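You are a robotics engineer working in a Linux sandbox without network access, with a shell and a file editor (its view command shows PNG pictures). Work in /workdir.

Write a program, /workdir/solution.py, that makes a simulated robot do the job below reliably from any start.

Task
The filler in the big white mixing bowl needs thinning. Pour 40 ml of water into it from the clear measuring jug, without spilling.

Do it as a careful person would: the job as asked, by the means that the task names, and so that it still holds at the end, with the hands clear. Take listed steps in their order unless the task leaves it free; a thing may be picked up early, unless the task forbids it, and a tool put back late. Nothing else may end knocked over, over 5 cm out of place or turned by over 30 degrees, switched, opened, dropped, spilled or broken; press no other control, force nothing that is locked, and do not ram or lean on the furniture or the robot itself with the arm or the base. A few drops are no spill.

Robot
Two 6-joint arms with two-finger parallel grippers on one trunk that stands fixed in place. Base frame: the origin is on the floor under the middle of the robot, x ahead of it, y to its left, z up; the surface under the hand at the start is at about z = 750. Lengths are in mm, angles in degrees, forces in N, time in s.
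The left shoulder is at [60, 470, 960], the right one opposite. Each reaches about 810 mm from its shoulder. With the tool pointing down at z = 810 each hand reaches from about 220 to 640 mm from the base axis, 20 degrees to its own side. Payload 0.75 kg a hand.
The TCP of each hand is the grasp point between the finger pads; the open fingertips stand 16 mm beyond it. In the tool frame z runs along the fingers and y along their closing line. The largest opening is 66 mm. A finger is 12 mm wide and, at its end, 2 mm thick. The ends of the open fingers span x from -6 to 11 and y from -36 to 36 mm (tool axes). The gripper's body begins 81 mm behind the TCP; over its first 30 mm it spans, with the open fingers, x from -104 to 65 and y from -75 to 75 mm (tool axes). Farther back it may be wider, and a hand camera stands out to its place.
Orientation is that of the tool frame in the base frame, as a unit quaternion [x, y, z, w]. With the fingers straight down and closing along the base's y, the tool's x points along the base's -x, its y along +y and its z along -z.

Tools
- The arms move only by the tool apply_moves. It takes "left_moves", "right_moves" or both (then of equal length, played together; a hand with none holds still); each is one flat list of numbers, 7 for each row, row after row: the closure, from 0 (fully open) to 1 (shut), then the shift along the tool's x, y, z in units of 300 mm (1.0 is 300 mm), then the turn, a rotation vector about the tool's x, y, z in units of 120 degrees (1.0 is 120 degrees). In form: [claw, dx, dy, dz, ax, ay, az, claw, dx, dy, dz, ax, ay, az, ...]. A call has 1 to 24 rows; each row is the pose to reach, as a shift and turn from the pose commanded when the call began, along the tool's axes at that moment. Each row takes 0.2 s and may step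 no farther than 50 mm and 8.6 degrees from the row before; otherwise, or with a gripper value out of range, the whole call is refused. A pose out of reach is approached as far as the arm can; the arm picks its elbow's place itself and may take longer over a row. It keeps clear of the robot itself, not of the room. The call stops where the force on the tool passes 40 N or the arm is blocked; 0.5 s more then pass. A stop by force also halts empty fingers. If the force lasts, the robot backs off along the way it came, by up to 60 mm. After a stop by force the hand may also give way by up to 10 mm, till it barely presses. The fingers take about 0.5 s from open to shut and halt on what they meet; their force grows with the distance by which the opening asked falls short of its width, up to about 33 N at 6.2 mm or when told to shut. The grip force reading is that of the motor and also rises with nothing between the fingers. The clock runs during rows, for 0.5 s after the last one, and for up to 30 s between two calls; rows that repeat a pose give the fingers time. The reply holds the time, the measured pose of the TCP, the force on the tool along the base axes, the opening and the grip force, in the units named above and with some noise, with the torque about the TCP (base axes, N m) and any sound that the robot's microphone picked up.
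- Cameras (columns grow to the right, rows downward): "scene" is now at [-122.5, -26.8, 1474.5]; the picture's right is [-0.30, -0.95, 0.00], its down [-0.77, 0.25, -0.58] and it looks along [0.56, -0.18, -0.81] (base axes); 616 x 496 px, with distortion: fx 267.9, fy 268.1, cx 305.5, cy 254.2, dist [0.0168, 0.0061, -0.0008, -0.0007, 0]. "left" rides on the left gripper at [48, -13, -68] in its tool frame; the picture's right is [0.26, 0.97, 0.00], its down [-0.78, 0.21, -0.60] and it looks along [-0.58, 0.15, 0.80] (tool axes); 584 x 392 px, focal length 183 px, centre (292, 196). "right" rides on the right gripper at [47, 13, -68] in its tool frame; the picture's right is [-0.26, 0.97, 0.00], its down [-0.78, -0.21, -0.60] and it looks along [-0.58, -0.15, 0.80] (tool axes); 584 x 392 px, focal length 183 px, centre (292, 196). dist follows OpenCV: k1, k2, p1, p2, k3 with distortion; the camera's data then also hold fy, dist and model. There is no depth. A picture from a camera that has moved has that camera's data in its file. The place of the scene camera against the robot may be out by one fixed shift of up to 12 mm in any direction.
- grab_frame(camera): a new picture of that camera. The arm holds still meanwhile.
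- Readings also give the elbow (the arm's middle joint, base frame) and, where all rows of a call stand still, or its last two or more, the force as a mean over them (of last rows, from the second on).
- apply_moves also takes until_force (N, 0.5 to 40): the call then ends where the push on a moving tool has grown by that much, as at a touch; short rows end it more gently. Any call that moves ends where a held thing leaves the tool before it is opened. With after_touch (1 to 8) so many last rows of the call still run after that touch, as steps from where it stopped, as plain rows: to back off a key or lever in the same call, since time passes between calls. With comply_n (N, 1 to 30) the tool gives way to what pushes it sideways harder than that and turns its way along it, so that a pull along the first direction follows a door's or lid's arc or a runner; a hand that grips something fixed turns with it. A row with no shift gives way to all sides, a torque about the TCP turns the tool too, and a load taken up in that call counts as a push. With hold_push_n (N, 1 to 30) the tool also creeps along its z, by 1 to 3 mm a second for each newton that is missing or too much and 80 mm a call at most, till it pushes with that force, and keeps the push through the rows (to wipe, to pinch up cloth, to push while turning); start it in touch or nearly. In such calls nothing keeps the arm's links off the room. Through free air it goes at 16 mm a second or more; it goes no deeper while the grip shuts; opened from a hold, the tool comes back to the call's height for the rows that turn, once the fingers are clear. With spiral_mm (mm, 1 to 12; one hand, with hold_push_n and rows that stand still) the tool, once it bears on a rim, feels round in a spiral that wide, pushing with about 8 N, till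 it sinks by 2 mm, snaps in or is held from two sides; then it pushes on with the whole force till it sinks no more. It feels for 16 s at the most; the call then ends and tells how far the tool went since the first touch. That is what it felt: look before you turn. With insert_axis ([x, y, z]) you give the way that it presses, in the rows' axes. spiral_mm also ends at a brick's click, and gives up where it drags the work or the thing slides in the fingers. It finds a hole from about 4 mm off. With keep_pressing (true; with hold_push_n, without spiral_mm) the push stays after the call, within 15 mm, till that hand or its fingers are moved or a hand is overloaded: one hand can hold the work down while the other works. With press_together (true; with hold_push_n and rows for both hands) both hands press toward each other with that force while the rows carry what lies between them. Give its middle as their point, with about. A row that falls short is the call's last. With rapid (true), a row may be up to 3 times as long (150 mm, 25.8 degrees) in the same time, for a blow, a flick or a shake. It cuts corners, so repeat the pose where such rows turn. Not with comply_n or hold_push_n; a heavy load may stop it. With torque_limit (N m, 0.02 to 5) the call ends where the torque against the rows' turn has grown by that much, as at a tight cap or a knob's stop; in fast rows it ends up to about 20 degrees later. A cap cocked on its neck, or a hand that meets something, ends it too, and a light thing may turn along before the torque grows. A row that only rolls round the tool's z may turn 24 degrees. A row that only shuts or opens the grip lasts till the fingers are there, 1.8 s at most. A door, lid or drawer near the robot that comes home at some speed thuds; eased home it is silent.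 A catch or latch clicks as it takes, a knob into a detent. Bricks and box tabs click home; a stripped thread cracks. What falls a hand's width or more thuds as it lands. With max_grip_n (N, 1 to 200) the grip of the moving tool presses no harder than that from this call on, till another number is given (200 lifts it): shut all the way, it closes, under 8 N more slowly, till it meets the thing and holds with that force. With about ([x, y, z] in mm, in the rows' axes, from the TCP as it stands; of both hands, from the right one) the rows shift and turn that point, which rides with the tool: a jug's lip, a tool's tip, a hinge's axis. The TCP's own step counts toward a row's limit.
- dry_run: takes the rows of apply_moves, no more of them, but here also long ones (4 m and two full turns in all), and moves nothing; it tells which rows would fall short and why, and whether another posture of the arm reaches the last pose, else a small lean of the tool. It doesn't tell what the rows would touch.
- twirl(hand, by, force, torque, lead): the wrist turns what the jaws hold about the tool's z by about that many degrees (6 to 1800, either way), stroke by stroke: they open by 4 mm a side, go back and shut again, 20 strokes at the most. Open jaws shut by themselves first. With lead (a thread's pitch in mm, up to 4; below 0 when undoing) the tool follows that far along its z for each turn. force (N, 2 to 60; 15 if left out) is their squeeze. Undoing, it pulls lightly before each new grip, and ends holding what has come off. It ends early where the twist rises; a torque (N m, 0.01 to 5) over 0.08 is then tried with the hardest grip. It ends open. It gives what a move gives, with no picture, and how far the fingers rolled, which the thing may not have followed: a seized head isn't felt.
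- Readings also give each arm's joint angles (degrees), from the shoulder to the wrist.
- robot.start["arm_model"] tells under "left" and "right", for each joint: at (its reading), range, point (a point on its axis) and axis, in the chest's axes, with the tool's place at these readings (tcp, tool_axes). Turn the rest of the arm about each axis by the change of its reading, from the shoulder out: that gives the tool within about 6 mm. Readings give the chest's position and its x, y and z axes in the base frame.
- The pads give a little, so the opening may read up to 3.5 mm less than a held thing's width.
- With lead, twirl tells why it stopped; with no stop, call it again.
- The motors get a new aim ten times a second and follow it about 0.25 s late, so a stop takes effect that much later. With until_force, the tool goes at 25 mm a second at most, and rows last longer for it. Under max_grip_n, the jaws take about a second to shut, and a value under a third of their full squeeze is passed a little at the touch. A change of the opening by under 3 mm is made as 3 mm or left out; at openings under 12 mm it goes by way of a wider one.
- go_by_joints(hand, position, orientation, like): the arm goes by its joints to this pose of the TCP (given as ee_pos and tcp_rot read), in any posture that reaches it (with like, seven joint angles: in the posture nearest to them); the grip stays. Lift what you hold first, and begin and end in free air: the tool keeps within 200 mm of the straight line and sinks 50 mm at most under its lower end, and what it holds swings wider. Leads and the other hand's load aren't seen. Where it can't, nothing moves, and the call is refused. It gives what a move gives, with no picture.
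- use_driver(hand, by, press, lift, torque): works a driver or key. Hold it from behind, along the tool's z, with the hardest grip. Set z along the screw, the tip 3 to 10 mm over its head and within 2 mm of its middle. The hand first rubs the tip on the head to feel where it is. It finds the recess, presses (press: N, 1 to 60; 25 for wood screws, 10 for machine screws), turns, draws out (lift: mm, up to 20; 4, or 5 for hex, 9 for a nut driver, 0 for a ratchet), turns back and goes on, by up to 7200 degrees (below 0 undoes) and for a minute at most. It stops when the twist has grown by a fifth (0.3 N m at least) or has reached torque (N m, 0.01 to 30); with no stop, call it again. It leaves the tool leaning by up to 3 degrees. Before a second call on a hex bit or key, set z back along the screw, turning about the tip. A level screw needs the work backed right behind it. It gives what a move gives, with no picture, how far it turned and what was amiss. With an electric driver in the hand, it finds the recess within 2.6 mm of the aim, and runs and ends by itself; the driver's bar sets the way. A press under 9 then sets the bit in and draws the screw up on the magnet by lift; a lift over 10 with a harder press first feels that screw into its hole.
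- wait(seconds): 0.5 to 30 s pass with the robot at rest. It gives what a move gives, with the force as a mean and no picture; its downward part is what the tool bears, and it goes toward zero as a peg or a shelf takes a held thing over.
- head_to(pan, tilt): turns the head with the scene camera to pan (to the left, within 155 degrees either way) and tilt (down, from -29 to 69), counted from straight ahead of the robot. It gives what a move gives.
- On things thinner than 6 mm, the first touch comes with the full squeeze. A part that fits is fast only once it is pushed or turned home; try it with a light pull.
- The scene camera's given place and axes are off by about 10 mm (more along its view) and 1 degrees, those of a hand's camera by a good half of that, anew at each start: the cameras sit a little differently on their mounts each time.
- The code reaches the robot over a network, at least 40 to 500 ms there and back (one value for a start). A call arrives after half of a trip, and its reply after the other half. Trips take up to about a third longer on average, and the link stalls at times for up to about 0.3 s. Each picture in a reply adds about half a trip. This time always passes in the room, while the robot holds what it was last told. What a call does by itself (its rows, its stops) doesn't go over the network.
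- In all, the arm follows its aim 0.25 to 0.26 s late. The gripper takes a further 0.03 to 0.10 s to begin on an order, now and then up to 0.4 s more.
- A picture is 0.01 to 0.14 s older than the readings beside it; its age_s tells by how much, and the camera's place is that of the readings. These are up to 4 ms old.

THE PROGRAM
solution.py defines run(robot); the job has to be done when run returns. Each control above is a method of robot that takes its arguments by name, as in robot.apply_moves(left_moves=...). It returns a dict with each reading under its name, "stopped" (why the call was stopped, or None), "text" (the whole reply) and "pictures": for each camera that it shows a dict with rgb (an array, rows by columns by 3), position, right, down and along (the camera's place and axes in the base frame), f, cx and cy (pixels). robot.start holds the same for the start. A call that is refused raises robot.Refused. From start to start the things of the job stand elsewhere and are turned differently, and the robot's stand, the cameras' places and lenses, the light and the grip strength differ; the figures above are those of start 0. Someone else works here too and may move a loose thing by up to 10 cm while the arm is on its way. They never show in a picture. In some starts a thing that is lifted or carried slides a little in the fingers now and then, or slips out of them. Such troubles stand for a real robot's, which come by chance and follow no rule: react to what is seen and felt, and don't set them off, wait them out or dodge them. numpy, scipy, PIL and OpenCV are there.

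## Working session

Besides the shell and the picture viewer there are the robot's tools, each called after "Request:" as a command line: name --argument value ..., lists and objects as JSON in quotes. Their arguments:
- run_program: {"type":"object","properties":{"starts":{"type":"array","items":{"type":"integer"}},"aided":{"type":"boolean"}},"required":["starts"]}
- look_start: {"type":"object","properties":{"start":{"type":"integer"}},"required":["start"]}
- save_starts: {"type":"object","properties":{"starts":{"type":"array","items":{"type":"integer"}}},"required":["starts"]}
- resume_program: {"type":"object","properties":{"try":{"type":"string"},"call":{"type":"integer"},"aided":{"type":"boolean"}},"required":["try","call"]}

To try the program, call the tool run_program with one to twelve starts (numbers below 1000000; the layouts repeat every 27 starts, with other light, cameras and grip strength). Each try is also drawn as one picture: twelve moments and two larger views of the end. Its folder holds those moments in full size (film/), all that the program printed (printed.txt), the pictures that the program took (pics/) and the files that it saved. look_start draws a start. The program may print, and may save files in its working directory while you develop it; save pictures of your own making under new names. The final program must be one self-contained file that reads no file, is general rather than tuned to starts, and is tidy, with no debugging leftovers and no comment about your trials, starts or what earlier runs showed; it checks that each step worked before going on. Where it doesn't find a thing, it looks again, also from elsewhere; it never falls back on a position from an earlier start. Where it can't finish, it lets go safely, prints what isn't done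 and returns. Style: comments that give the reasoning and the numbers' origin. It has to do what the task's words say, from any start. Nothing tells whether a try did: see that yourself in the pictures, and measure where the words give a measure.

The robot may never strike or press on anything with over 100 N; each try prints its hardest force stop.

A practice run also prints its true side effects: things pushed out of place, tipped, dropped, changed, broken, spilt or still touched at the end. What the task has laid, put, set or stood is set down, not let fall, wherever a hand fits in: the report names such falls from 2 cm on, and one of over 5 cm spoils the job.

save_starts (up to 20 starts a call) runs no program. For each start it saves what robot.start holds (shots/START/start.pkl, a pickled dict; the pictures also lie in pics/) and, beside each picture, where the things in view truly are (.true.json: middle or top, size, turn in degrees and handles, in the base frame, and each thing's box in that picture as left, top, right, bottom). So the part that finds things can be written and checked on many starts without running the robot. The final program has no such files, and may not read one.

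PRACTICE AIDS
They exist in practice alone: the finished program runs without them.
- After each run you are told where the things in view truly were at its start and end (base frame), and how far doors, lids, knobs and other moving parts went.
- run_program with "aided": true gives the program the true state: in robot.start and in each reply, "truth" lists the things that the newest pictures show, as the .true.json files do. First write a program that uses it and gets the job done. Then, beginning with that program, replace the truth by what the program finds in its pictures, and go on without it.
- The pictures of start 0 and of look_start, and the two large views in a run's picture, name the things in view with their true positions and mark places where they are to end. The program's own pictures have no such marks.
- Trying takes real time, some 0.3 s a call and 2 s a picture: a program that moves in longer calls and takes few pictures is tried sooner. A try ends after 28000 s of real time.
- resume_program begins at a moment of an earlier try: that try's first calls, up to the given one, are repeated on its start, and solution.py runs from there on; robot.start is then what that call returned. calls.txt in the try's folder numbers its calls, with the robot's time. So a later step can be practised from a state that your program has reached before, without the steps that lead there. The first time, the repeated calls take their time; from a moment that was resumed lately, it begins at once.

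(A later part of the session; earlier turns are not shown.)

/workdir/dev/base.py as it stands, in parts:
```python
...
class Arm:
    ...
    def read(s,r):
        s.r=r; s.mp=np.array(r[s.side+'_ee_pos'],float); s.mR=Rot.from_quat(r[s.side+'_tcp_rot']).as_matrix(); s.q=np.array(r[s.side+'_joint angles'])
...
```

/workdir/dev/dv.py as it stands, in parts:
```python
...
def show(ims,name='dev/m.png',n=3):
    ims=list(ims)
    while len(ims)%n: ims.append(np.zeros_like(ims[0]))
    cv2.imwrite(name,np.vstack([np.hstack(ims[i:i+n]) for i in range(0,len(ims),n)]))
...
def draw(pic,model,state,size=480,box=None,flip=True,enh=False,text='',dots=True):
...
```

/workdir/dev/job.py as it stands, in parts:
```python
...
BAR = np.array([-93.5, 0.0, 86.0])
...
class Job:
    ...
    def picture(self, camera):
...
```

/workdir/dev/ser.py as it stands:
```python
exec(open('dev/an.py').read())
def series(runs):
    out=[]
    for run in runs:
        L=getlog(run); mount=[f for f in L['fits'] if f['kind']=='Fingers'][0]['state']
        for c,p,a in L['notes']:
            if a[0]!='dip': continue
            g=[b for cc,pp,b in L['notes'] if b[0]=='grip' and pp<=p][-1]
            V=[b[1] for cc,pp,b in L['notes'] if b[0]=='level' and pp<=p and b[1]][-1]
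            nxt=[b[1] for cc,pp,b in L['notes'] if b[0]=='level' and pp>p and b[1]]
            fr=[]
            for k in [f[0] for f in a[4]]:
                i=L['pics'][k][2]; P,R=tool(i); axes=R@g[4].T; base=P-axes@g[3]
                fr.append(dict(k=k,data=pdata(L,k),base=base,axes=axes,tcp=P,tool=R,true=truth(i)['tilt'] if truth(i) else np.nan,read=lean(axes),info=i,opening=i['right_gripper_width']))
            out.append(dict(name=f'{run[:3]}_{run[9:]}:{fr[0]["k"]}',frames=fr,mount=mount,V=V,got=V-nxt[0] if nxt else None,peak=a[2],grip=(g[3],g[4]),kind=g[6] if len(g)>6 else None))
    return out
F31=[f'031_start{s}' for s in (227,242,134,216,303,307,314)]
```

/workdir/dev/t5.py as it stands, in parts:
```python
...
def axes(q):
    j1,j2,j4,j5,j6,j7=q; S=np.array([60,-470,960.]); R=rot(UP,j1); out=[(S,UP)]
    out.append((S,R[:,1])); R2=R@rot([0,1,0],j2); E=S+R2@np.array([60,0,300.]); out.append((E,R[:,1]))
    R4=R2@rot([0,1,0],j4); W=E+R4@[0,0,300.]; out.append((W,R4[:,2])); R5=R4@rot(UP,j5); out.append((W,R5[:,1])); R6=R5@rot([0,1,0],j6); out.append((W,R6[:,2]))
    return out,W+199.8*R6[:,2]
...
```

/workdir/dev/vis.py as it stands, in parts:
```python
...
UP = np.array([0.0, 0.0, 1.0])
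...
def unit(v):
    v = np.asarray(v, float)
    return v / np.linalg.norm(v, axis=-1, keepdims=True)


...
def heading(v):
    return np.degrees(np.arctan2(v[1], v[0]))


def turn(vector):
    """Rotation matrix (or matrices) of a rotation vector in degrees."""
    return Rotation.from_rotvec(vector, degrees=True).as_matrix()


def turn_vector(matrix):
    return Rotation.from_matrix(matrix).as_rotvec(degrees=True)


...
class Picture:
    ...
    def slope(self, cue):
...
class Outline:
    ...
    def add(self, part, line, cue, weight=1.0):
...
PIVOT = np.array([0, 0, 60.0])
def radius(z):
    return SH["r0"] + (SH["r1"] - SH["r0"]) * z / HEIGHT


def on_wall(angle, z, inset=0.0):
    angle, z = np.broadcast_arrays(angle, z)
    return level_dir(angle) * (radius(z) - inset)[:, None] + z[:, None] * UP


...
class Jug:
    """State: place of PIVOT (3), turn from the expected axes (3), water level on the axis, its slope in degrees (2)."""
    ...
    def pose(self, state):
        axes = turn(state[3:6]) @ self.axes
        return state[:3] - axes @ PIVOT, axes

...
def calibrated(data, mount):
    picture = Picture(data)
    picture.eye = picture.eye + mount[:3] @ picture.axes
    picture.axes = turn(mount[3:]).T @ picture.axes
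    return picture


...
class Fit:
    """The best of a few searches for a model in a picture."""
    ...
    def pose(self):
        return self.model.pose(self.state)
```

View /workdir/dev/m.png

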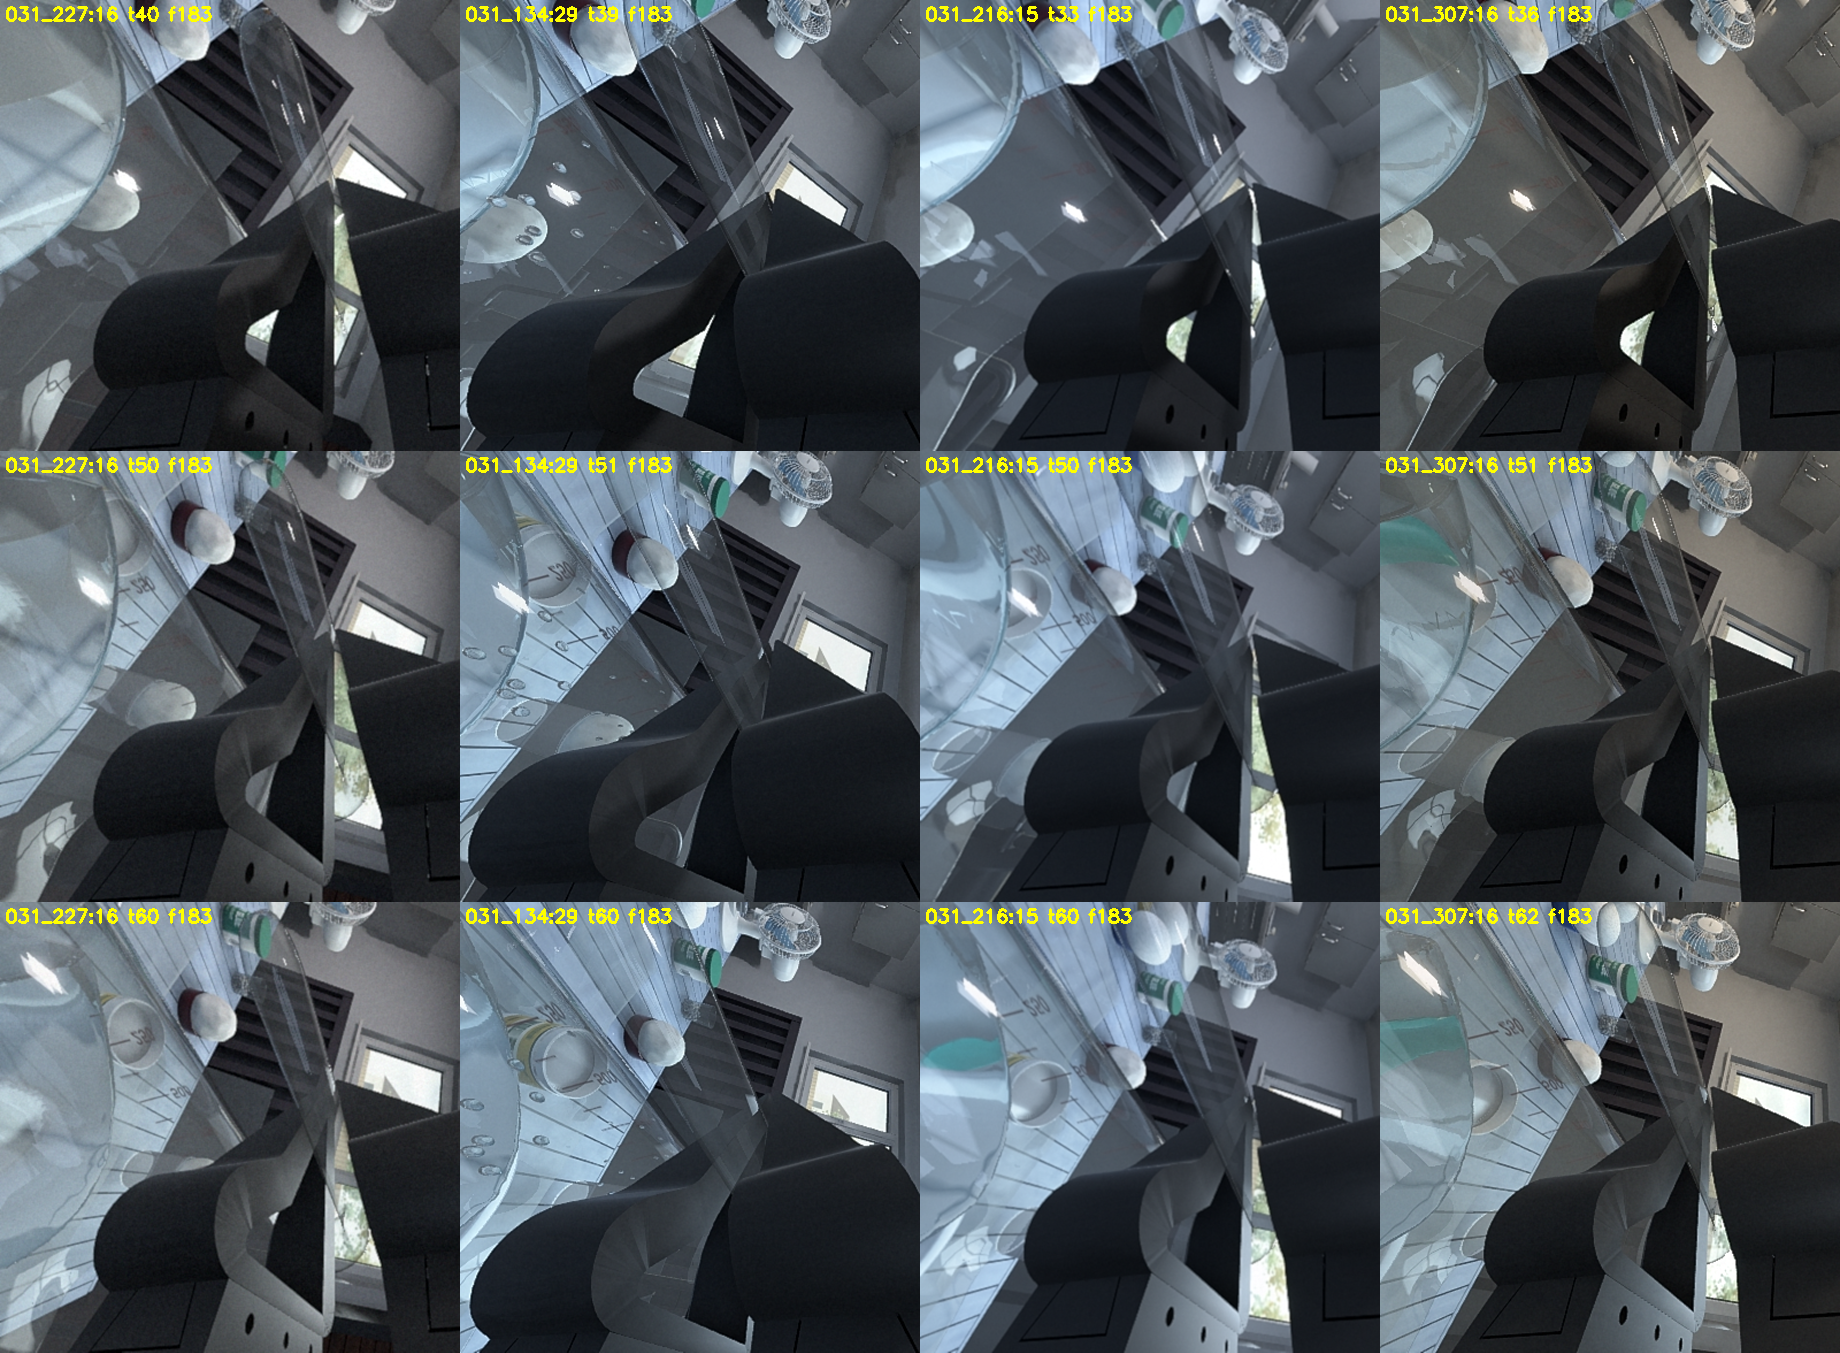

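```bash
cd /workdir; cat > dev/pl.py <<'E'
exec(open('dev/ser.py').read())
def straight_edges(pic):
    light=pic.channels["light"]; low,high=np.percentile(light,[1,99.5])
    image=np.clip((light-low)/(high-low)*255,0,255).astype(np.uint8)
    ends=cv2.createLineSegmentDetector(scale=1.0,quant=1.0).detect(image)[0].reshape(-1,2,2)
    length=np.linalg.norm(ends[:,1]-ends[:,0],axis=1); ends,length=ends[length>14],length[length>14]
    rays=np.dstack([(ends-pic.centre)/pic.focal,np.ones((len(ends),2))])@pic.axes
    rays=unit(rays); return unit(np.cross(rays[:,0],rays[:,1])),unit(rays.sum(1)),length,ends
def plumb(edges,reach=8,start=np.zeros(2),step=0.25,tol=0.6):
    n,mid,length=[np.concatenate(x) for x in list(zip(*edges))[:3]]
    across=np.hypot(mid[:,0],mid[:,1]); keep=(across>0.5)&(np.abs(n[:,2])/across<np.radians(14))
    n,across,length=n[keep],across[keep],length[keep]
    g=np.arange(-reach,reach+.01,step); G=np.stack(np.meshgrid(g,g),-1).reshape(-1,2)+start
    miss=(G@n[:,:2].T+np.degrees(n[:,2]))/across; sig=np.hypot(tol*.5,12/length)
    votes=(np.exp(-.5*(miss/sig)**2)*np.minimum(length,60)).sum(1)-0.5*((G-start)**2).sum(1)*len(edges)
    v=G[votes.argmax()]
    for _ in range(8):
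        miss=(n[:,:2]@v+np.degrees(n[:,2]))/across; w=1/(sig*across)**2/(1+(miss/sig/1.5)**2)**2
        A=n[:,:2].T@(w[:,None]*n[:,:2])+np.eye(2)/9; v=np.linalg.solve(A,-n[:,:2].T@(w*np.degrees(n[:,2]))+start/9)
    return v,np.linalg.inv(A),votes.max()/len(edges),keep,np.abs(miss)<1.5*sig
if __name__=='__main__':
    S=series(F31); ims=[]
    for s in S:
        pics=[calibrated(f['data'],s['mount']) for f in s['frames']]; E=[straight_edges(p) for p in pics]
        v,C,votes,_,_=plumb(E); ax=s['frames'][-1]['axes']; B=np.array([unit(np.cross(ax[:,1],UP))[:2],unit(ax[:2,1])])
        each=np.array([B@plumb([e],2,v)[0] for e in E])
        print(s['name'],B@v,np.sqrt(np.diag(B@C@B.T))*10,round(votes),each[:,0],each[:,1],'true-read',np.mean([f['true']-f['read'] for f in s['frames']]).round(1))
        if s is S[0] or s is S[5] or s is S[7]:
          for j in (1,8):
            _,_,_,keep,good=plumb([E[j]],2,v); im=cv2.cvtColor(pics[j].rgb,cv2.COLOR_RGB2BGR).copy()
            for e,g in zip(E[j][3][keep],good): cv2.line(im,tuple(e[0].round().astype(int)),tuple(e[1].round().astype(int)),(0,255,0) if g else (0,0,255),1)
            ims.append(im)
    show(ims[::2]+ims[1::2],n=3)
E
python -c "import cv2; print(cv2.__version__)"; python dev/pl.py
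```

```text
4.12.0
031_227:16 [-2.5 -1.5] [0.4 1.1] 601 [-2.5 -2.6 -2.6 -2.5 -2.5 -2.5 -2.3 -2.4 -2.3] [-0.4 -0.8 -0.5 -0.9 -1.4 -1.7 -1.7 -1.7 -2.1] true-read 4.4
031_227:31 [-2.5 -1.6] [0.4 1.1] 549 [-2.6 -2.5 -2.6 -2.4 -2.4 -2.3 -2.4 -2.6 -2.4] [-1.1 -0.3 -0.6 -0.6 -1.4 -1.8 -1.7 -2.2 -2.2] true-read 3.5
031_242:16 [-1.5 -0.1] [0.4 0.7] 870 [-1.7 -1.7 -1.5 -1.4 -1.6 -1.4 -1.5 -1.5 -1.5] [-0.2 -0.2  0.2 -0.1 -0.1  0.1 -0.1 -0.  -0. ] true-read 3.0
031_134:15 [-1.6 -0.4] [0.5 0.9] 699 [-1.5 -1.6 -1.8 -1.5 -1.5 -1.6 -1.6] [-0.4 -0.3 -0.4 -0.4 -0.6 -0.6 -0.3] true-read 14.0
031_134:29 [-1.7 -0.6] [0.4 1.1] 759 [-1.6 -1.8 -1.7 -1.6 -1.8 -1.8 -1.8 -1.7 -1.6] [-0.4 -0.8 -1.5 -0.1 -0.9 -0.6 -0.5 -0.5 -0.5] true-read 2.6
031_216:15 [3.7 0.3] [0.5 0.8] 591 [3.9 3.9 3.7 3.9 3.7 3.7 3.7 3.7 3.8] [-0.8 -0.4 -0.1  0.4  0.1  0.3  0.5  0.4  0.5] true-read -1.7
031_216:30 [3.9 0.4] [0.5 0.8] 639 [3.9 3.7 4.  3.9 3.9 4.1 3.6 4.  3.8] [-0.6 -0.2  0.1  0.1  0.3  0.7  0.4  0.6  0.7] true-read -1.6
031_303:17 [10.6 -0.4] [0.4 0.8] 679 [10.7 10.9 10.8 10.8 10.6 10.6 10.8 10.5 10.4] [-0.6 -0.6 -0.7 -0.6 -0.5 -0.3 -0.2 -0.  -0.1] true-read -7.5
031_303:32 [10.6 -0.2] [0.5 0.7] 639 [10.8 10.7 10.6 10.7 10.6 10.4 10.4 10.4 10.6] [-0.5 -0.7 -0.6 -0.6 -0.4 -0.3 -0.1 -0.1 -0.1] true-read -7.7
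031_307:16 [ 3.6 -0.1] [0.4 0.9] 682 [3.6 3.7 3.6 3.5 3.7 3.5 3.6 3.5 3.7] [-0.2 -0.3 -0.  -0.1  0.3 -0.2 -0.  -0.4  0.1] true-read -1.7
031_307:31 [ 3.6 -0.1] [0.4 0.9] 726 [3.6 3.6 3.6 3.7 3.6 3.5 3.7 3.6 3.6] [-0.2 -0.2 -0.3 -0.3 -0.  -0.3  0.  -0.2  0.2] true-read -2.0
031_314:15 [ 1.4 -1.7] [0.5 0.8] 600 [1.5 1.5 1.5 1.4 1.3 1.2 1.3 1.4 1.4] [-0.9 -0.9 -1.5 -1.8 -1.8 -1.9 -1.7 -1.6 -1.9] true-read 0.1
031_314:30 [ 1.4 -1.5] [0.5 0.9] 610 [1.6 1.5 1.3 1.4 1.3 1.3 1.4 1.2 1.3] [-1.  -1.2 -1.4 -1.6 -1.6 -1.6 -1.6 -1.8 -1.9] true-read -0.0
```

View /workdir/dev/m.png

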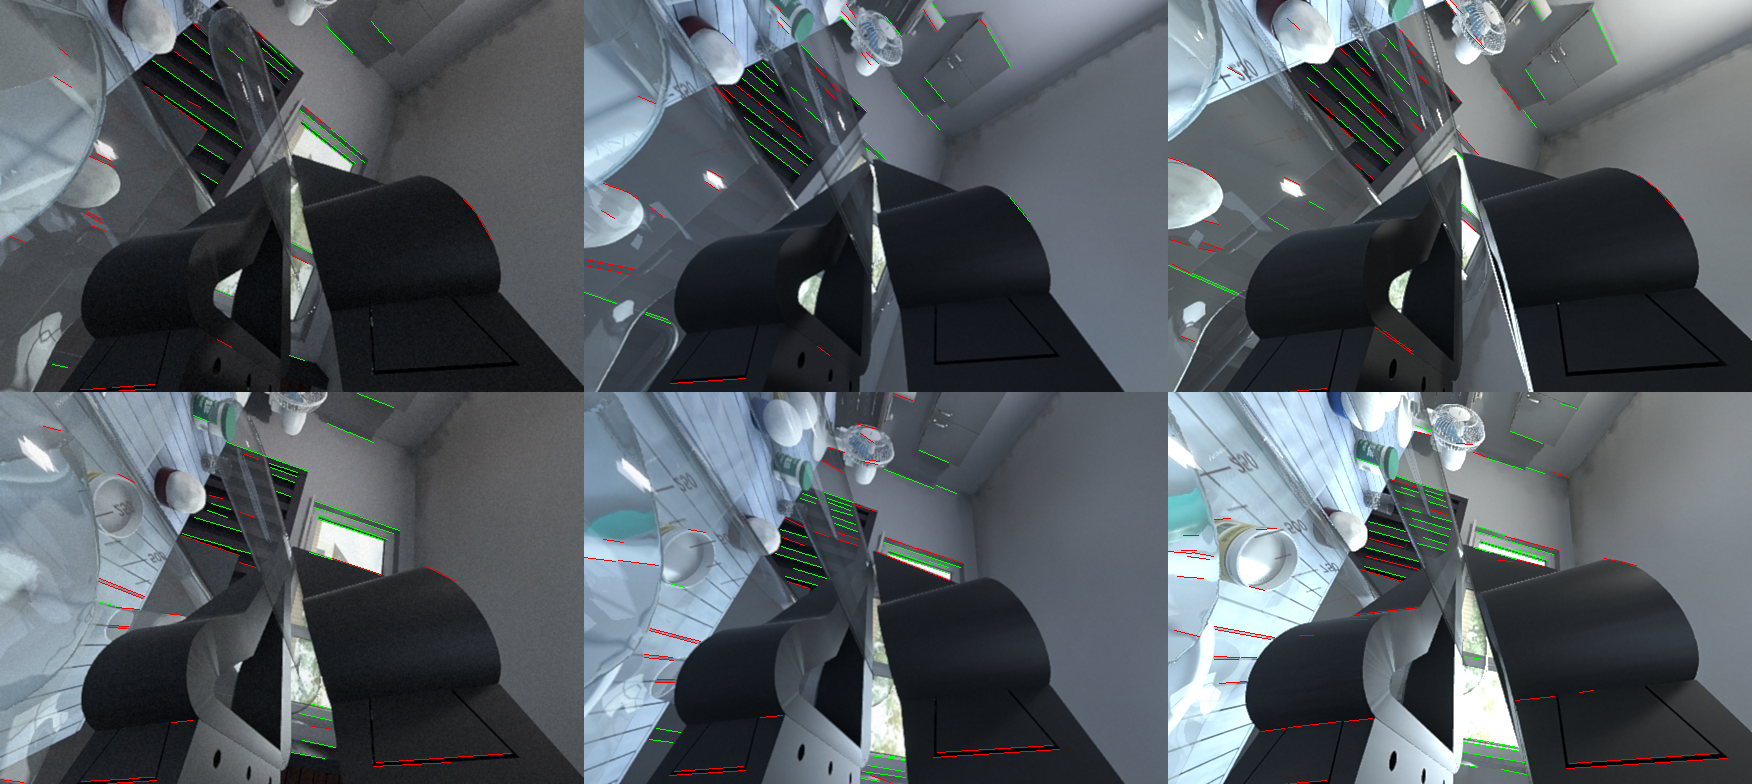

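```bash
cd /workdir; cat > dev/hd.py <<'E'
exec(open('dev/pl.py').read().split("if __name__")[0])
class Steady(Picture):
    def __init__(s,pictures,base,axes):
        last=pictures[-1]
        s.eye,s.axes=(last.eye-base)@axes,last.axes@axes
        s.focal,s.centre,s.dist=last.focal,last.centre,last.dist
        s.rgb=np.median([p.rgb for p in pictures],0).astype(np.uint8)
        ink=[p.channels["red"]+INK*(cv2.morphologyEx(p.channels["light"],cv2.MORPH_CLOSE,np.ones((7,7)))-p.channels["light"]) for p in pictures]
        s.channels={"red":np.median(ink,0)}
        s.channels.update({k:last.channels[k] for k in("light","table","blue")})
        s.maps={cue:np.median([p.slope(cue) for p in pictures],0) for cue in ("line","tint")}
        s.maps["bright"]=s.maps["line"]; s.maps["blue"]=s.maps["tint"]
INK=0.5
def since(s):
    o=[f['opening'] for f in s['frames']]; return [f for f in s['frames'] if abs(f['opening']-o[-1])<0.25]
if __name__=='__main__':
    S=series(F31); ims=[]
    for n in (0,2,4,5,7,11):
        s=S[n]; fr=since(s); pics=[calibrated(f['data'],s['mount']) for f in fr]; st=Steady(pics,fr[-1]['base'],fr[-1]['axes'])
        g=np.hypot(*st.maps['line'].transpose(2,0,1)); r=st.channels['red']
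        st.rgb=np.clip(np.dstack([g*5000+r*1500,g*5000,g*5000]),0,255).astype(np.uint8)
        m=Jug(st,np.zeros(3),np.eye(3),30,np.ones(9),[("side","line",1.5),("handle","line",1),("ticks","red",1.5),("figures","red",1)])
        ims.append(draw(st,m,m.expected,size=620,box=(165,150,165),flip=False,text=s['name']+f' {len(fr)}'))
    show(ims,n=3)
E
python dev/hd.py
```

```text
(no output)
```

View /workdir/dev/m.png

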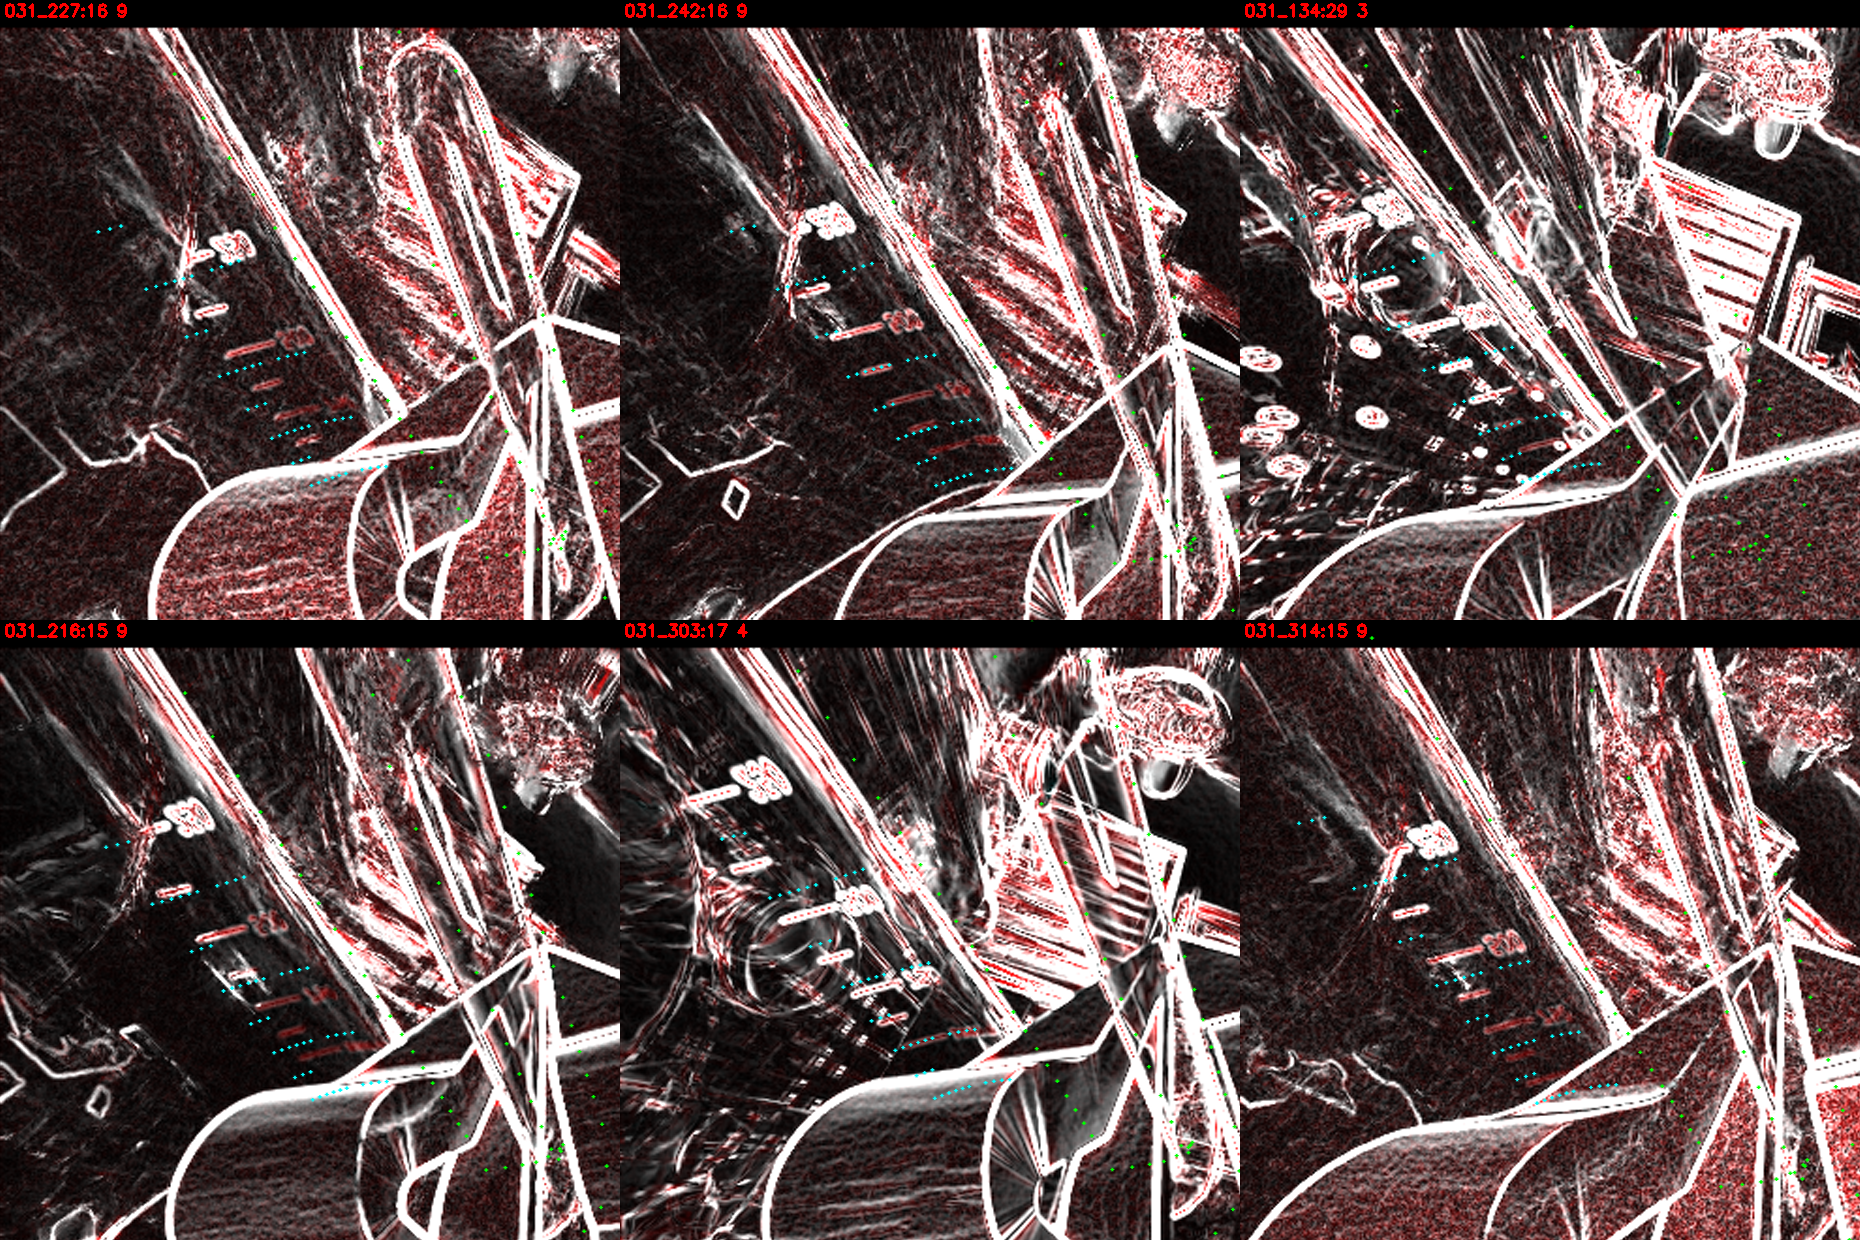

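```bash
cd /workdir; cat > dev/hd2.py <<'E'
exec(open('dev/hd.py').read().split("if __name__")[0])
class Held(Jug):
    def __init__(s,picture,grip,sag=1.8):
        axes=turn([0,sag,0]); bar=np.r_[BAR[:2],grip[0][2]]
        Jug.__init__(s,picture,bar-axes@bar,axes,30,[2.5,7,6,.1,.1,.1,.1,.1,.1],None)
        lever=np.zeros((9,3)); lever[:3]=np.cross(np.eye(3),PIVOT-bar).T*np.radians(1); lever[3:6]=np.eye(3)
        s.prior+=lever@np.diag(ROT)**2@lever.T; s.top=grip[0][2]
    def outline(s,picture,state):
        base,axes=s.pose(state); eye=(picture.eye-base)@axes
        behind=heading(eye)-np.degrees(np.arccos(radius(eye[2])/np.hypot(*eye[:2])))
        s.looks=[("handle","line",WH),("ticks","red",WT),("figures","red",WF)]
        o=Jug.outline(s,picture,state); keep=(o.points[:,2]<np.where(o.parts=="handle",HTOP,112))&(o.points[:,2]>25)
        for k in ('points','runs','cues','parts','weights'): setattr(o,k,getattr(o,k)[keep])
        z=np.linspace(10,95,21)
        o.add("side",on_wall(behind,z),"line",WS)
        if WI: o.add("inner",on_wall(behind,z,INSET),"line",WI)
        return o
ROT=[5,1.2,3]; WH,WT,WF,WS,WI,INSET,HTOP=2.5,1.5,1,1,0.7,2.15,80
def est(s,fr,pics,rng,tries=4):
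    st=Steady(pics,fr[-1]['base'],fr[-1]['axes']); m=Held(st,s['grip']); f=Fit(st,m,rng,tries=tries); return st,m,f
def ups(s):
    pics=[calibrated(f['data'],s['mount']) for f in s['frames']]; E=[straight_edges(p) for p in pics]; v=plumb(E,14)[0]
    for f,p,e in zip(s['frames'],pics,E): f['up']=unit(np.r_[np.radians(plumb([e],2,v)[0]),1]); f['pic']=p
def resid(fr,A): return np.mean([f['true']-np.degrees(np.arccos(f['up']@f['axes']@A[:,2])) for f in fr if np.isfinite(f['true'])])
if __name__=='__main__':
    S=series(F31); ims=[]; rng=np.random.default_rng(0); R=[]
    for n,s in enumerate(S):
        if n==3: continue
        ups(s); fr=since(s); t0=time.time(); st,m,f=est(s,fr,[x['pic'] for x in fr],rng); A=f.pose[1]; t1=time.time()-t0
        singles=[est(s,[x],[x['pic']],rng)[2] for x in fr[-3:]]; R.append(resid(fr,A))
        print(s['name'],len(fr),turn_vector(A),(f.state-m.expected)[:3],round(f.merit),'res %.2f nominal %.2f'%(R[-1],resid(fr,turn([0,1.8,0]))),np.array([resid(fr,g.pose[1]) for g in singles]),[round(g.merit) for g in singles],round(t1,1))
        if n in (0,2,4,5,7,11):
            g=np.hypot(*st.maps['line'].transpose(2,0,1)); r=st.channels['red']; st.rgb=np.clip(np.dstack([g*2000+r*1500,g*2000,g*2000]),0,255).astype(np.uint8)
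            ims.append(draw(st,m,f.state,size=620,box=(165,130,140),flip=False,text=s['name']+f' {len(fr)}'))
    print(np.mean(R),np.std(R)); show(ims,n=3)
E
python dev/hd2.py
```

```text
Traceback (most recent call last):
  File "/workdir/dev/hd2.py", line 1, in <module>
    exec(open('dev/hd.py').read().split("if __name__")[0])
    ~~~~^^^^^^^^^^^^^^^^^^^^^^^^^^^^^^^^^^^^^^^^^^^^^^^^^^
  File "<string>", line 1
    exec(open('dev/pl.py').read().split("
                                        ^
SyntaxError: unterminated string literal (detected at line 1)
```

View /workdir/dev/m.png

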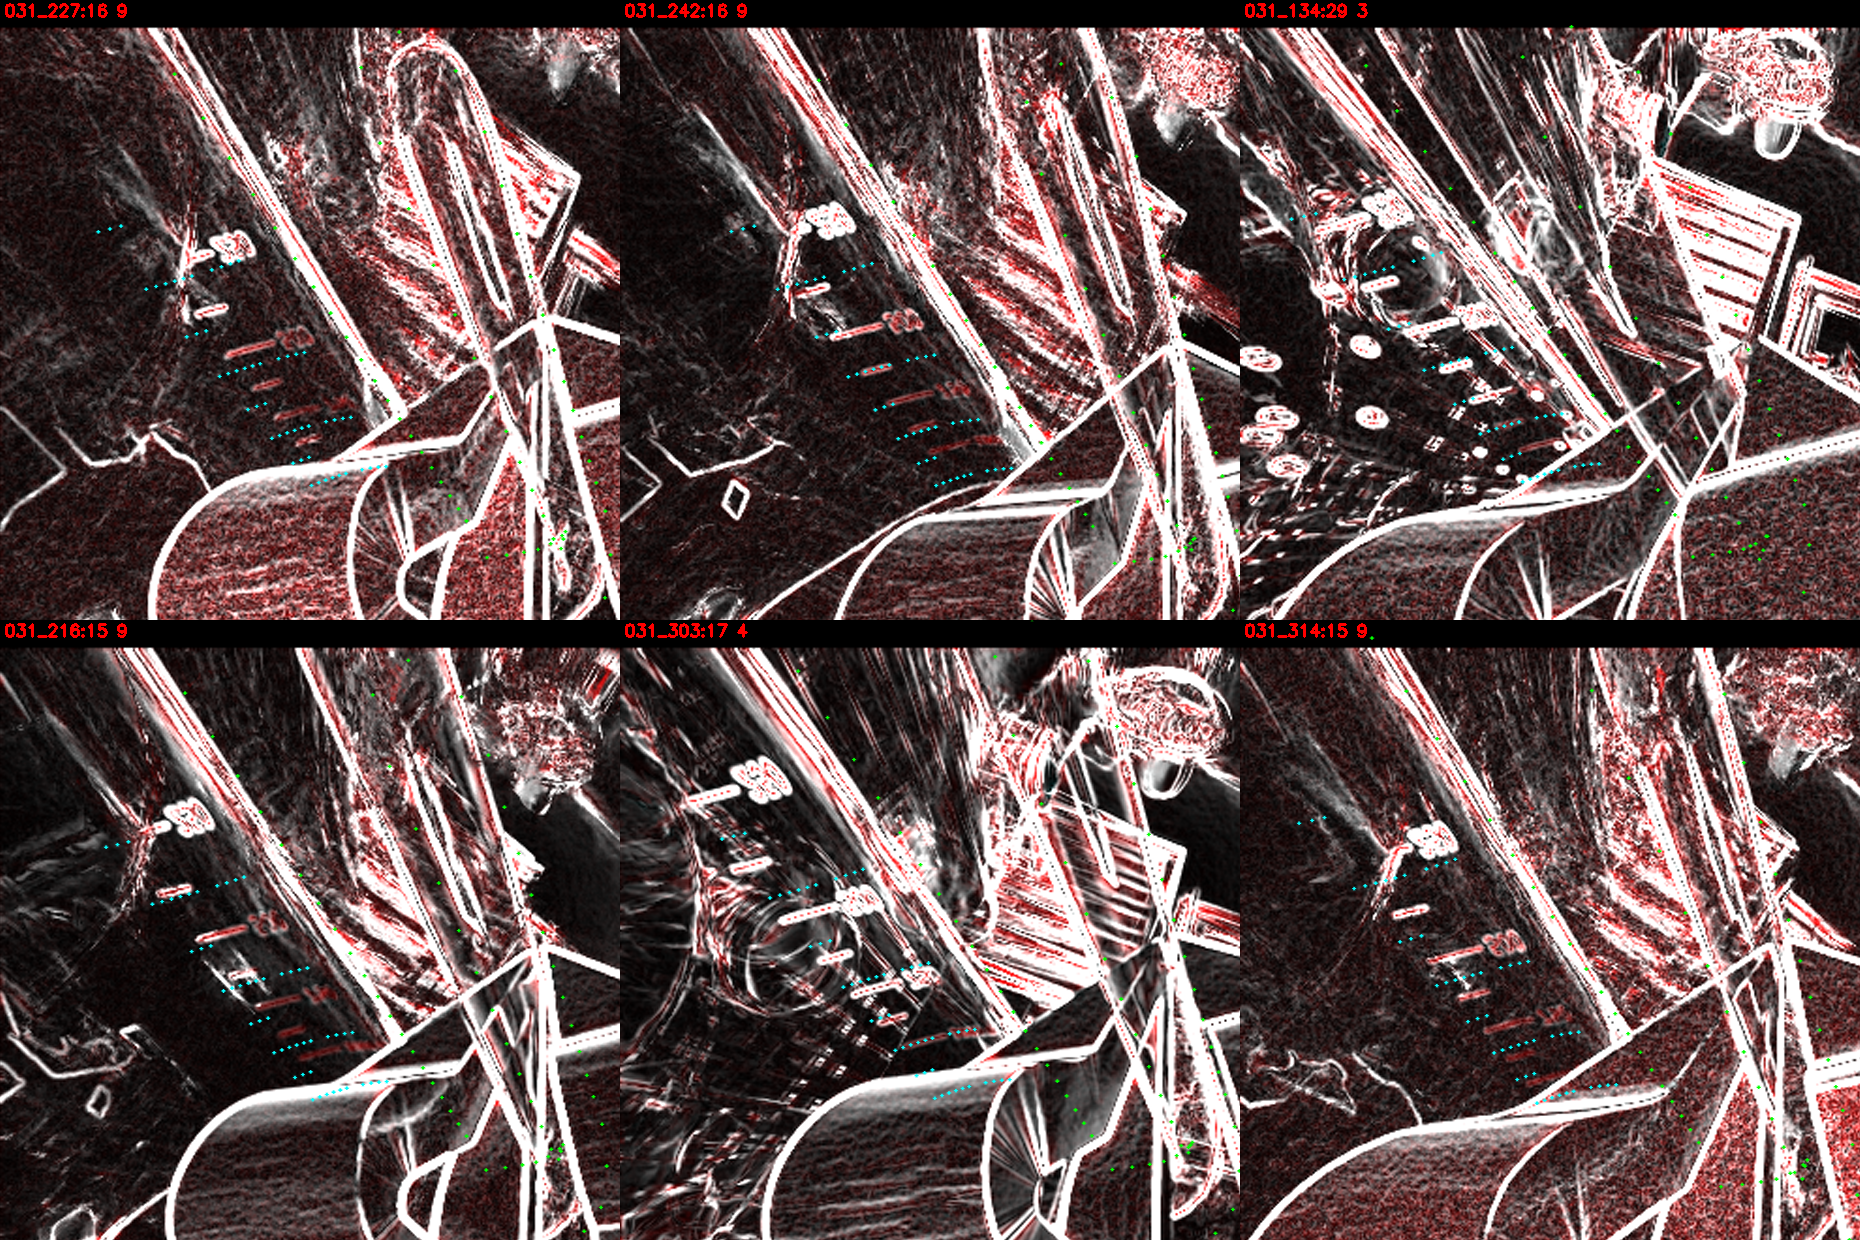

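```bash
cd /workdir; sed -i 's/\.split("if __name__")\[0\]/.split("\\nif __"+"name__")[0]/' dev/hd.py dev/hd2.py; python dev/hd2.py
```

```text
031_227:16 9 [-1.5  2.4  0.4] [ 0.8  4.5 -0.2] 46 res -0.49 nominal 0.12 [-0.6  0.9 -0.7] [41, 38, 39] 0.8
031_227:31 9 [-3.6  1.6  0.6] [ 2.7 -0.1 -1.9] 42 res -0.61 nominal -0.76 [-0.8 -1.4 -0.9] [40, 40, 39] 0.8
031_242:16 9 [-6.4  2.2  0.7] [ 1.6 -3.2 -4.2] 38 res -0.99 nominal -0.29 [-0.6 -0.9 -1.1] [37, 39, 38] 0.8
031_134:29 3 [-6.6  1.1  3.8] [ 2.9 -1.8 -3. ] 38 res -0.29 nominal -0.95 [-0.4 -0.8 -0.5] [39, 37, 35] 0.6
031_216:15 9 [-9.5  2.1  2.4] [ 3.5  1.5 -2.9] 30 res -0.59 nominal 0.28 [ 0.7 -2.4  0.3] [35, 30, 32] 0.7
031_216:30 9 [-6.4  2.2  0.2] [ 1.1 -0.8  2. ] 33 res -0.18 nominal 0.46 [0.3 0.1 0.3] [35, 28, 31] 0.7
031_303:17 4 [-9.   3.2 -0.3] [ 1.2 -2.8  2. ] 39 res -1.11 nominal 0.83 [ 0.1  0.  -1. ] [32, 32, 36] 0.6
031_303:32 8 [-4.   1.7 -3. ] [ 1.7 -1.4 -1.7] 33 res 0.81 nominal 0.97 [1.1 0.1 1.2] [30, 32, 31] 0.7
031_307:16 9 [-2.9  2.8  1.2] [ 1.1  2.  -6.3] 39 res -0.94 nominal 0.10 [-1.   0.1 -0.2] [39, 37, 39] 0.8
031_307:31 5 [-9.1  2.5  5.2] [ 2.3 -3.6 -6. ] 40 res -0.89 nominal -0.14 [ 0.1 -1.4 -1.2] [36, 33, 33] 0.7
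031_314:15 9 [-5.3  2.8 -1.3] [2.4 4.  1.5] 38 res -1.70 nominal -0.35 [-1.8 -1.3 -0.9] [36, 33, 37] 0.8
031_314:30 9 [-0.4  1.6 -0.7] [ 2.3  1.3 -5.1] 34 res -0.29 nominal -0.44 [-0.4 -1.  -0.9] [36, 32, 35] 0.8
-0.6060673994279803 0.5921963339965102
```

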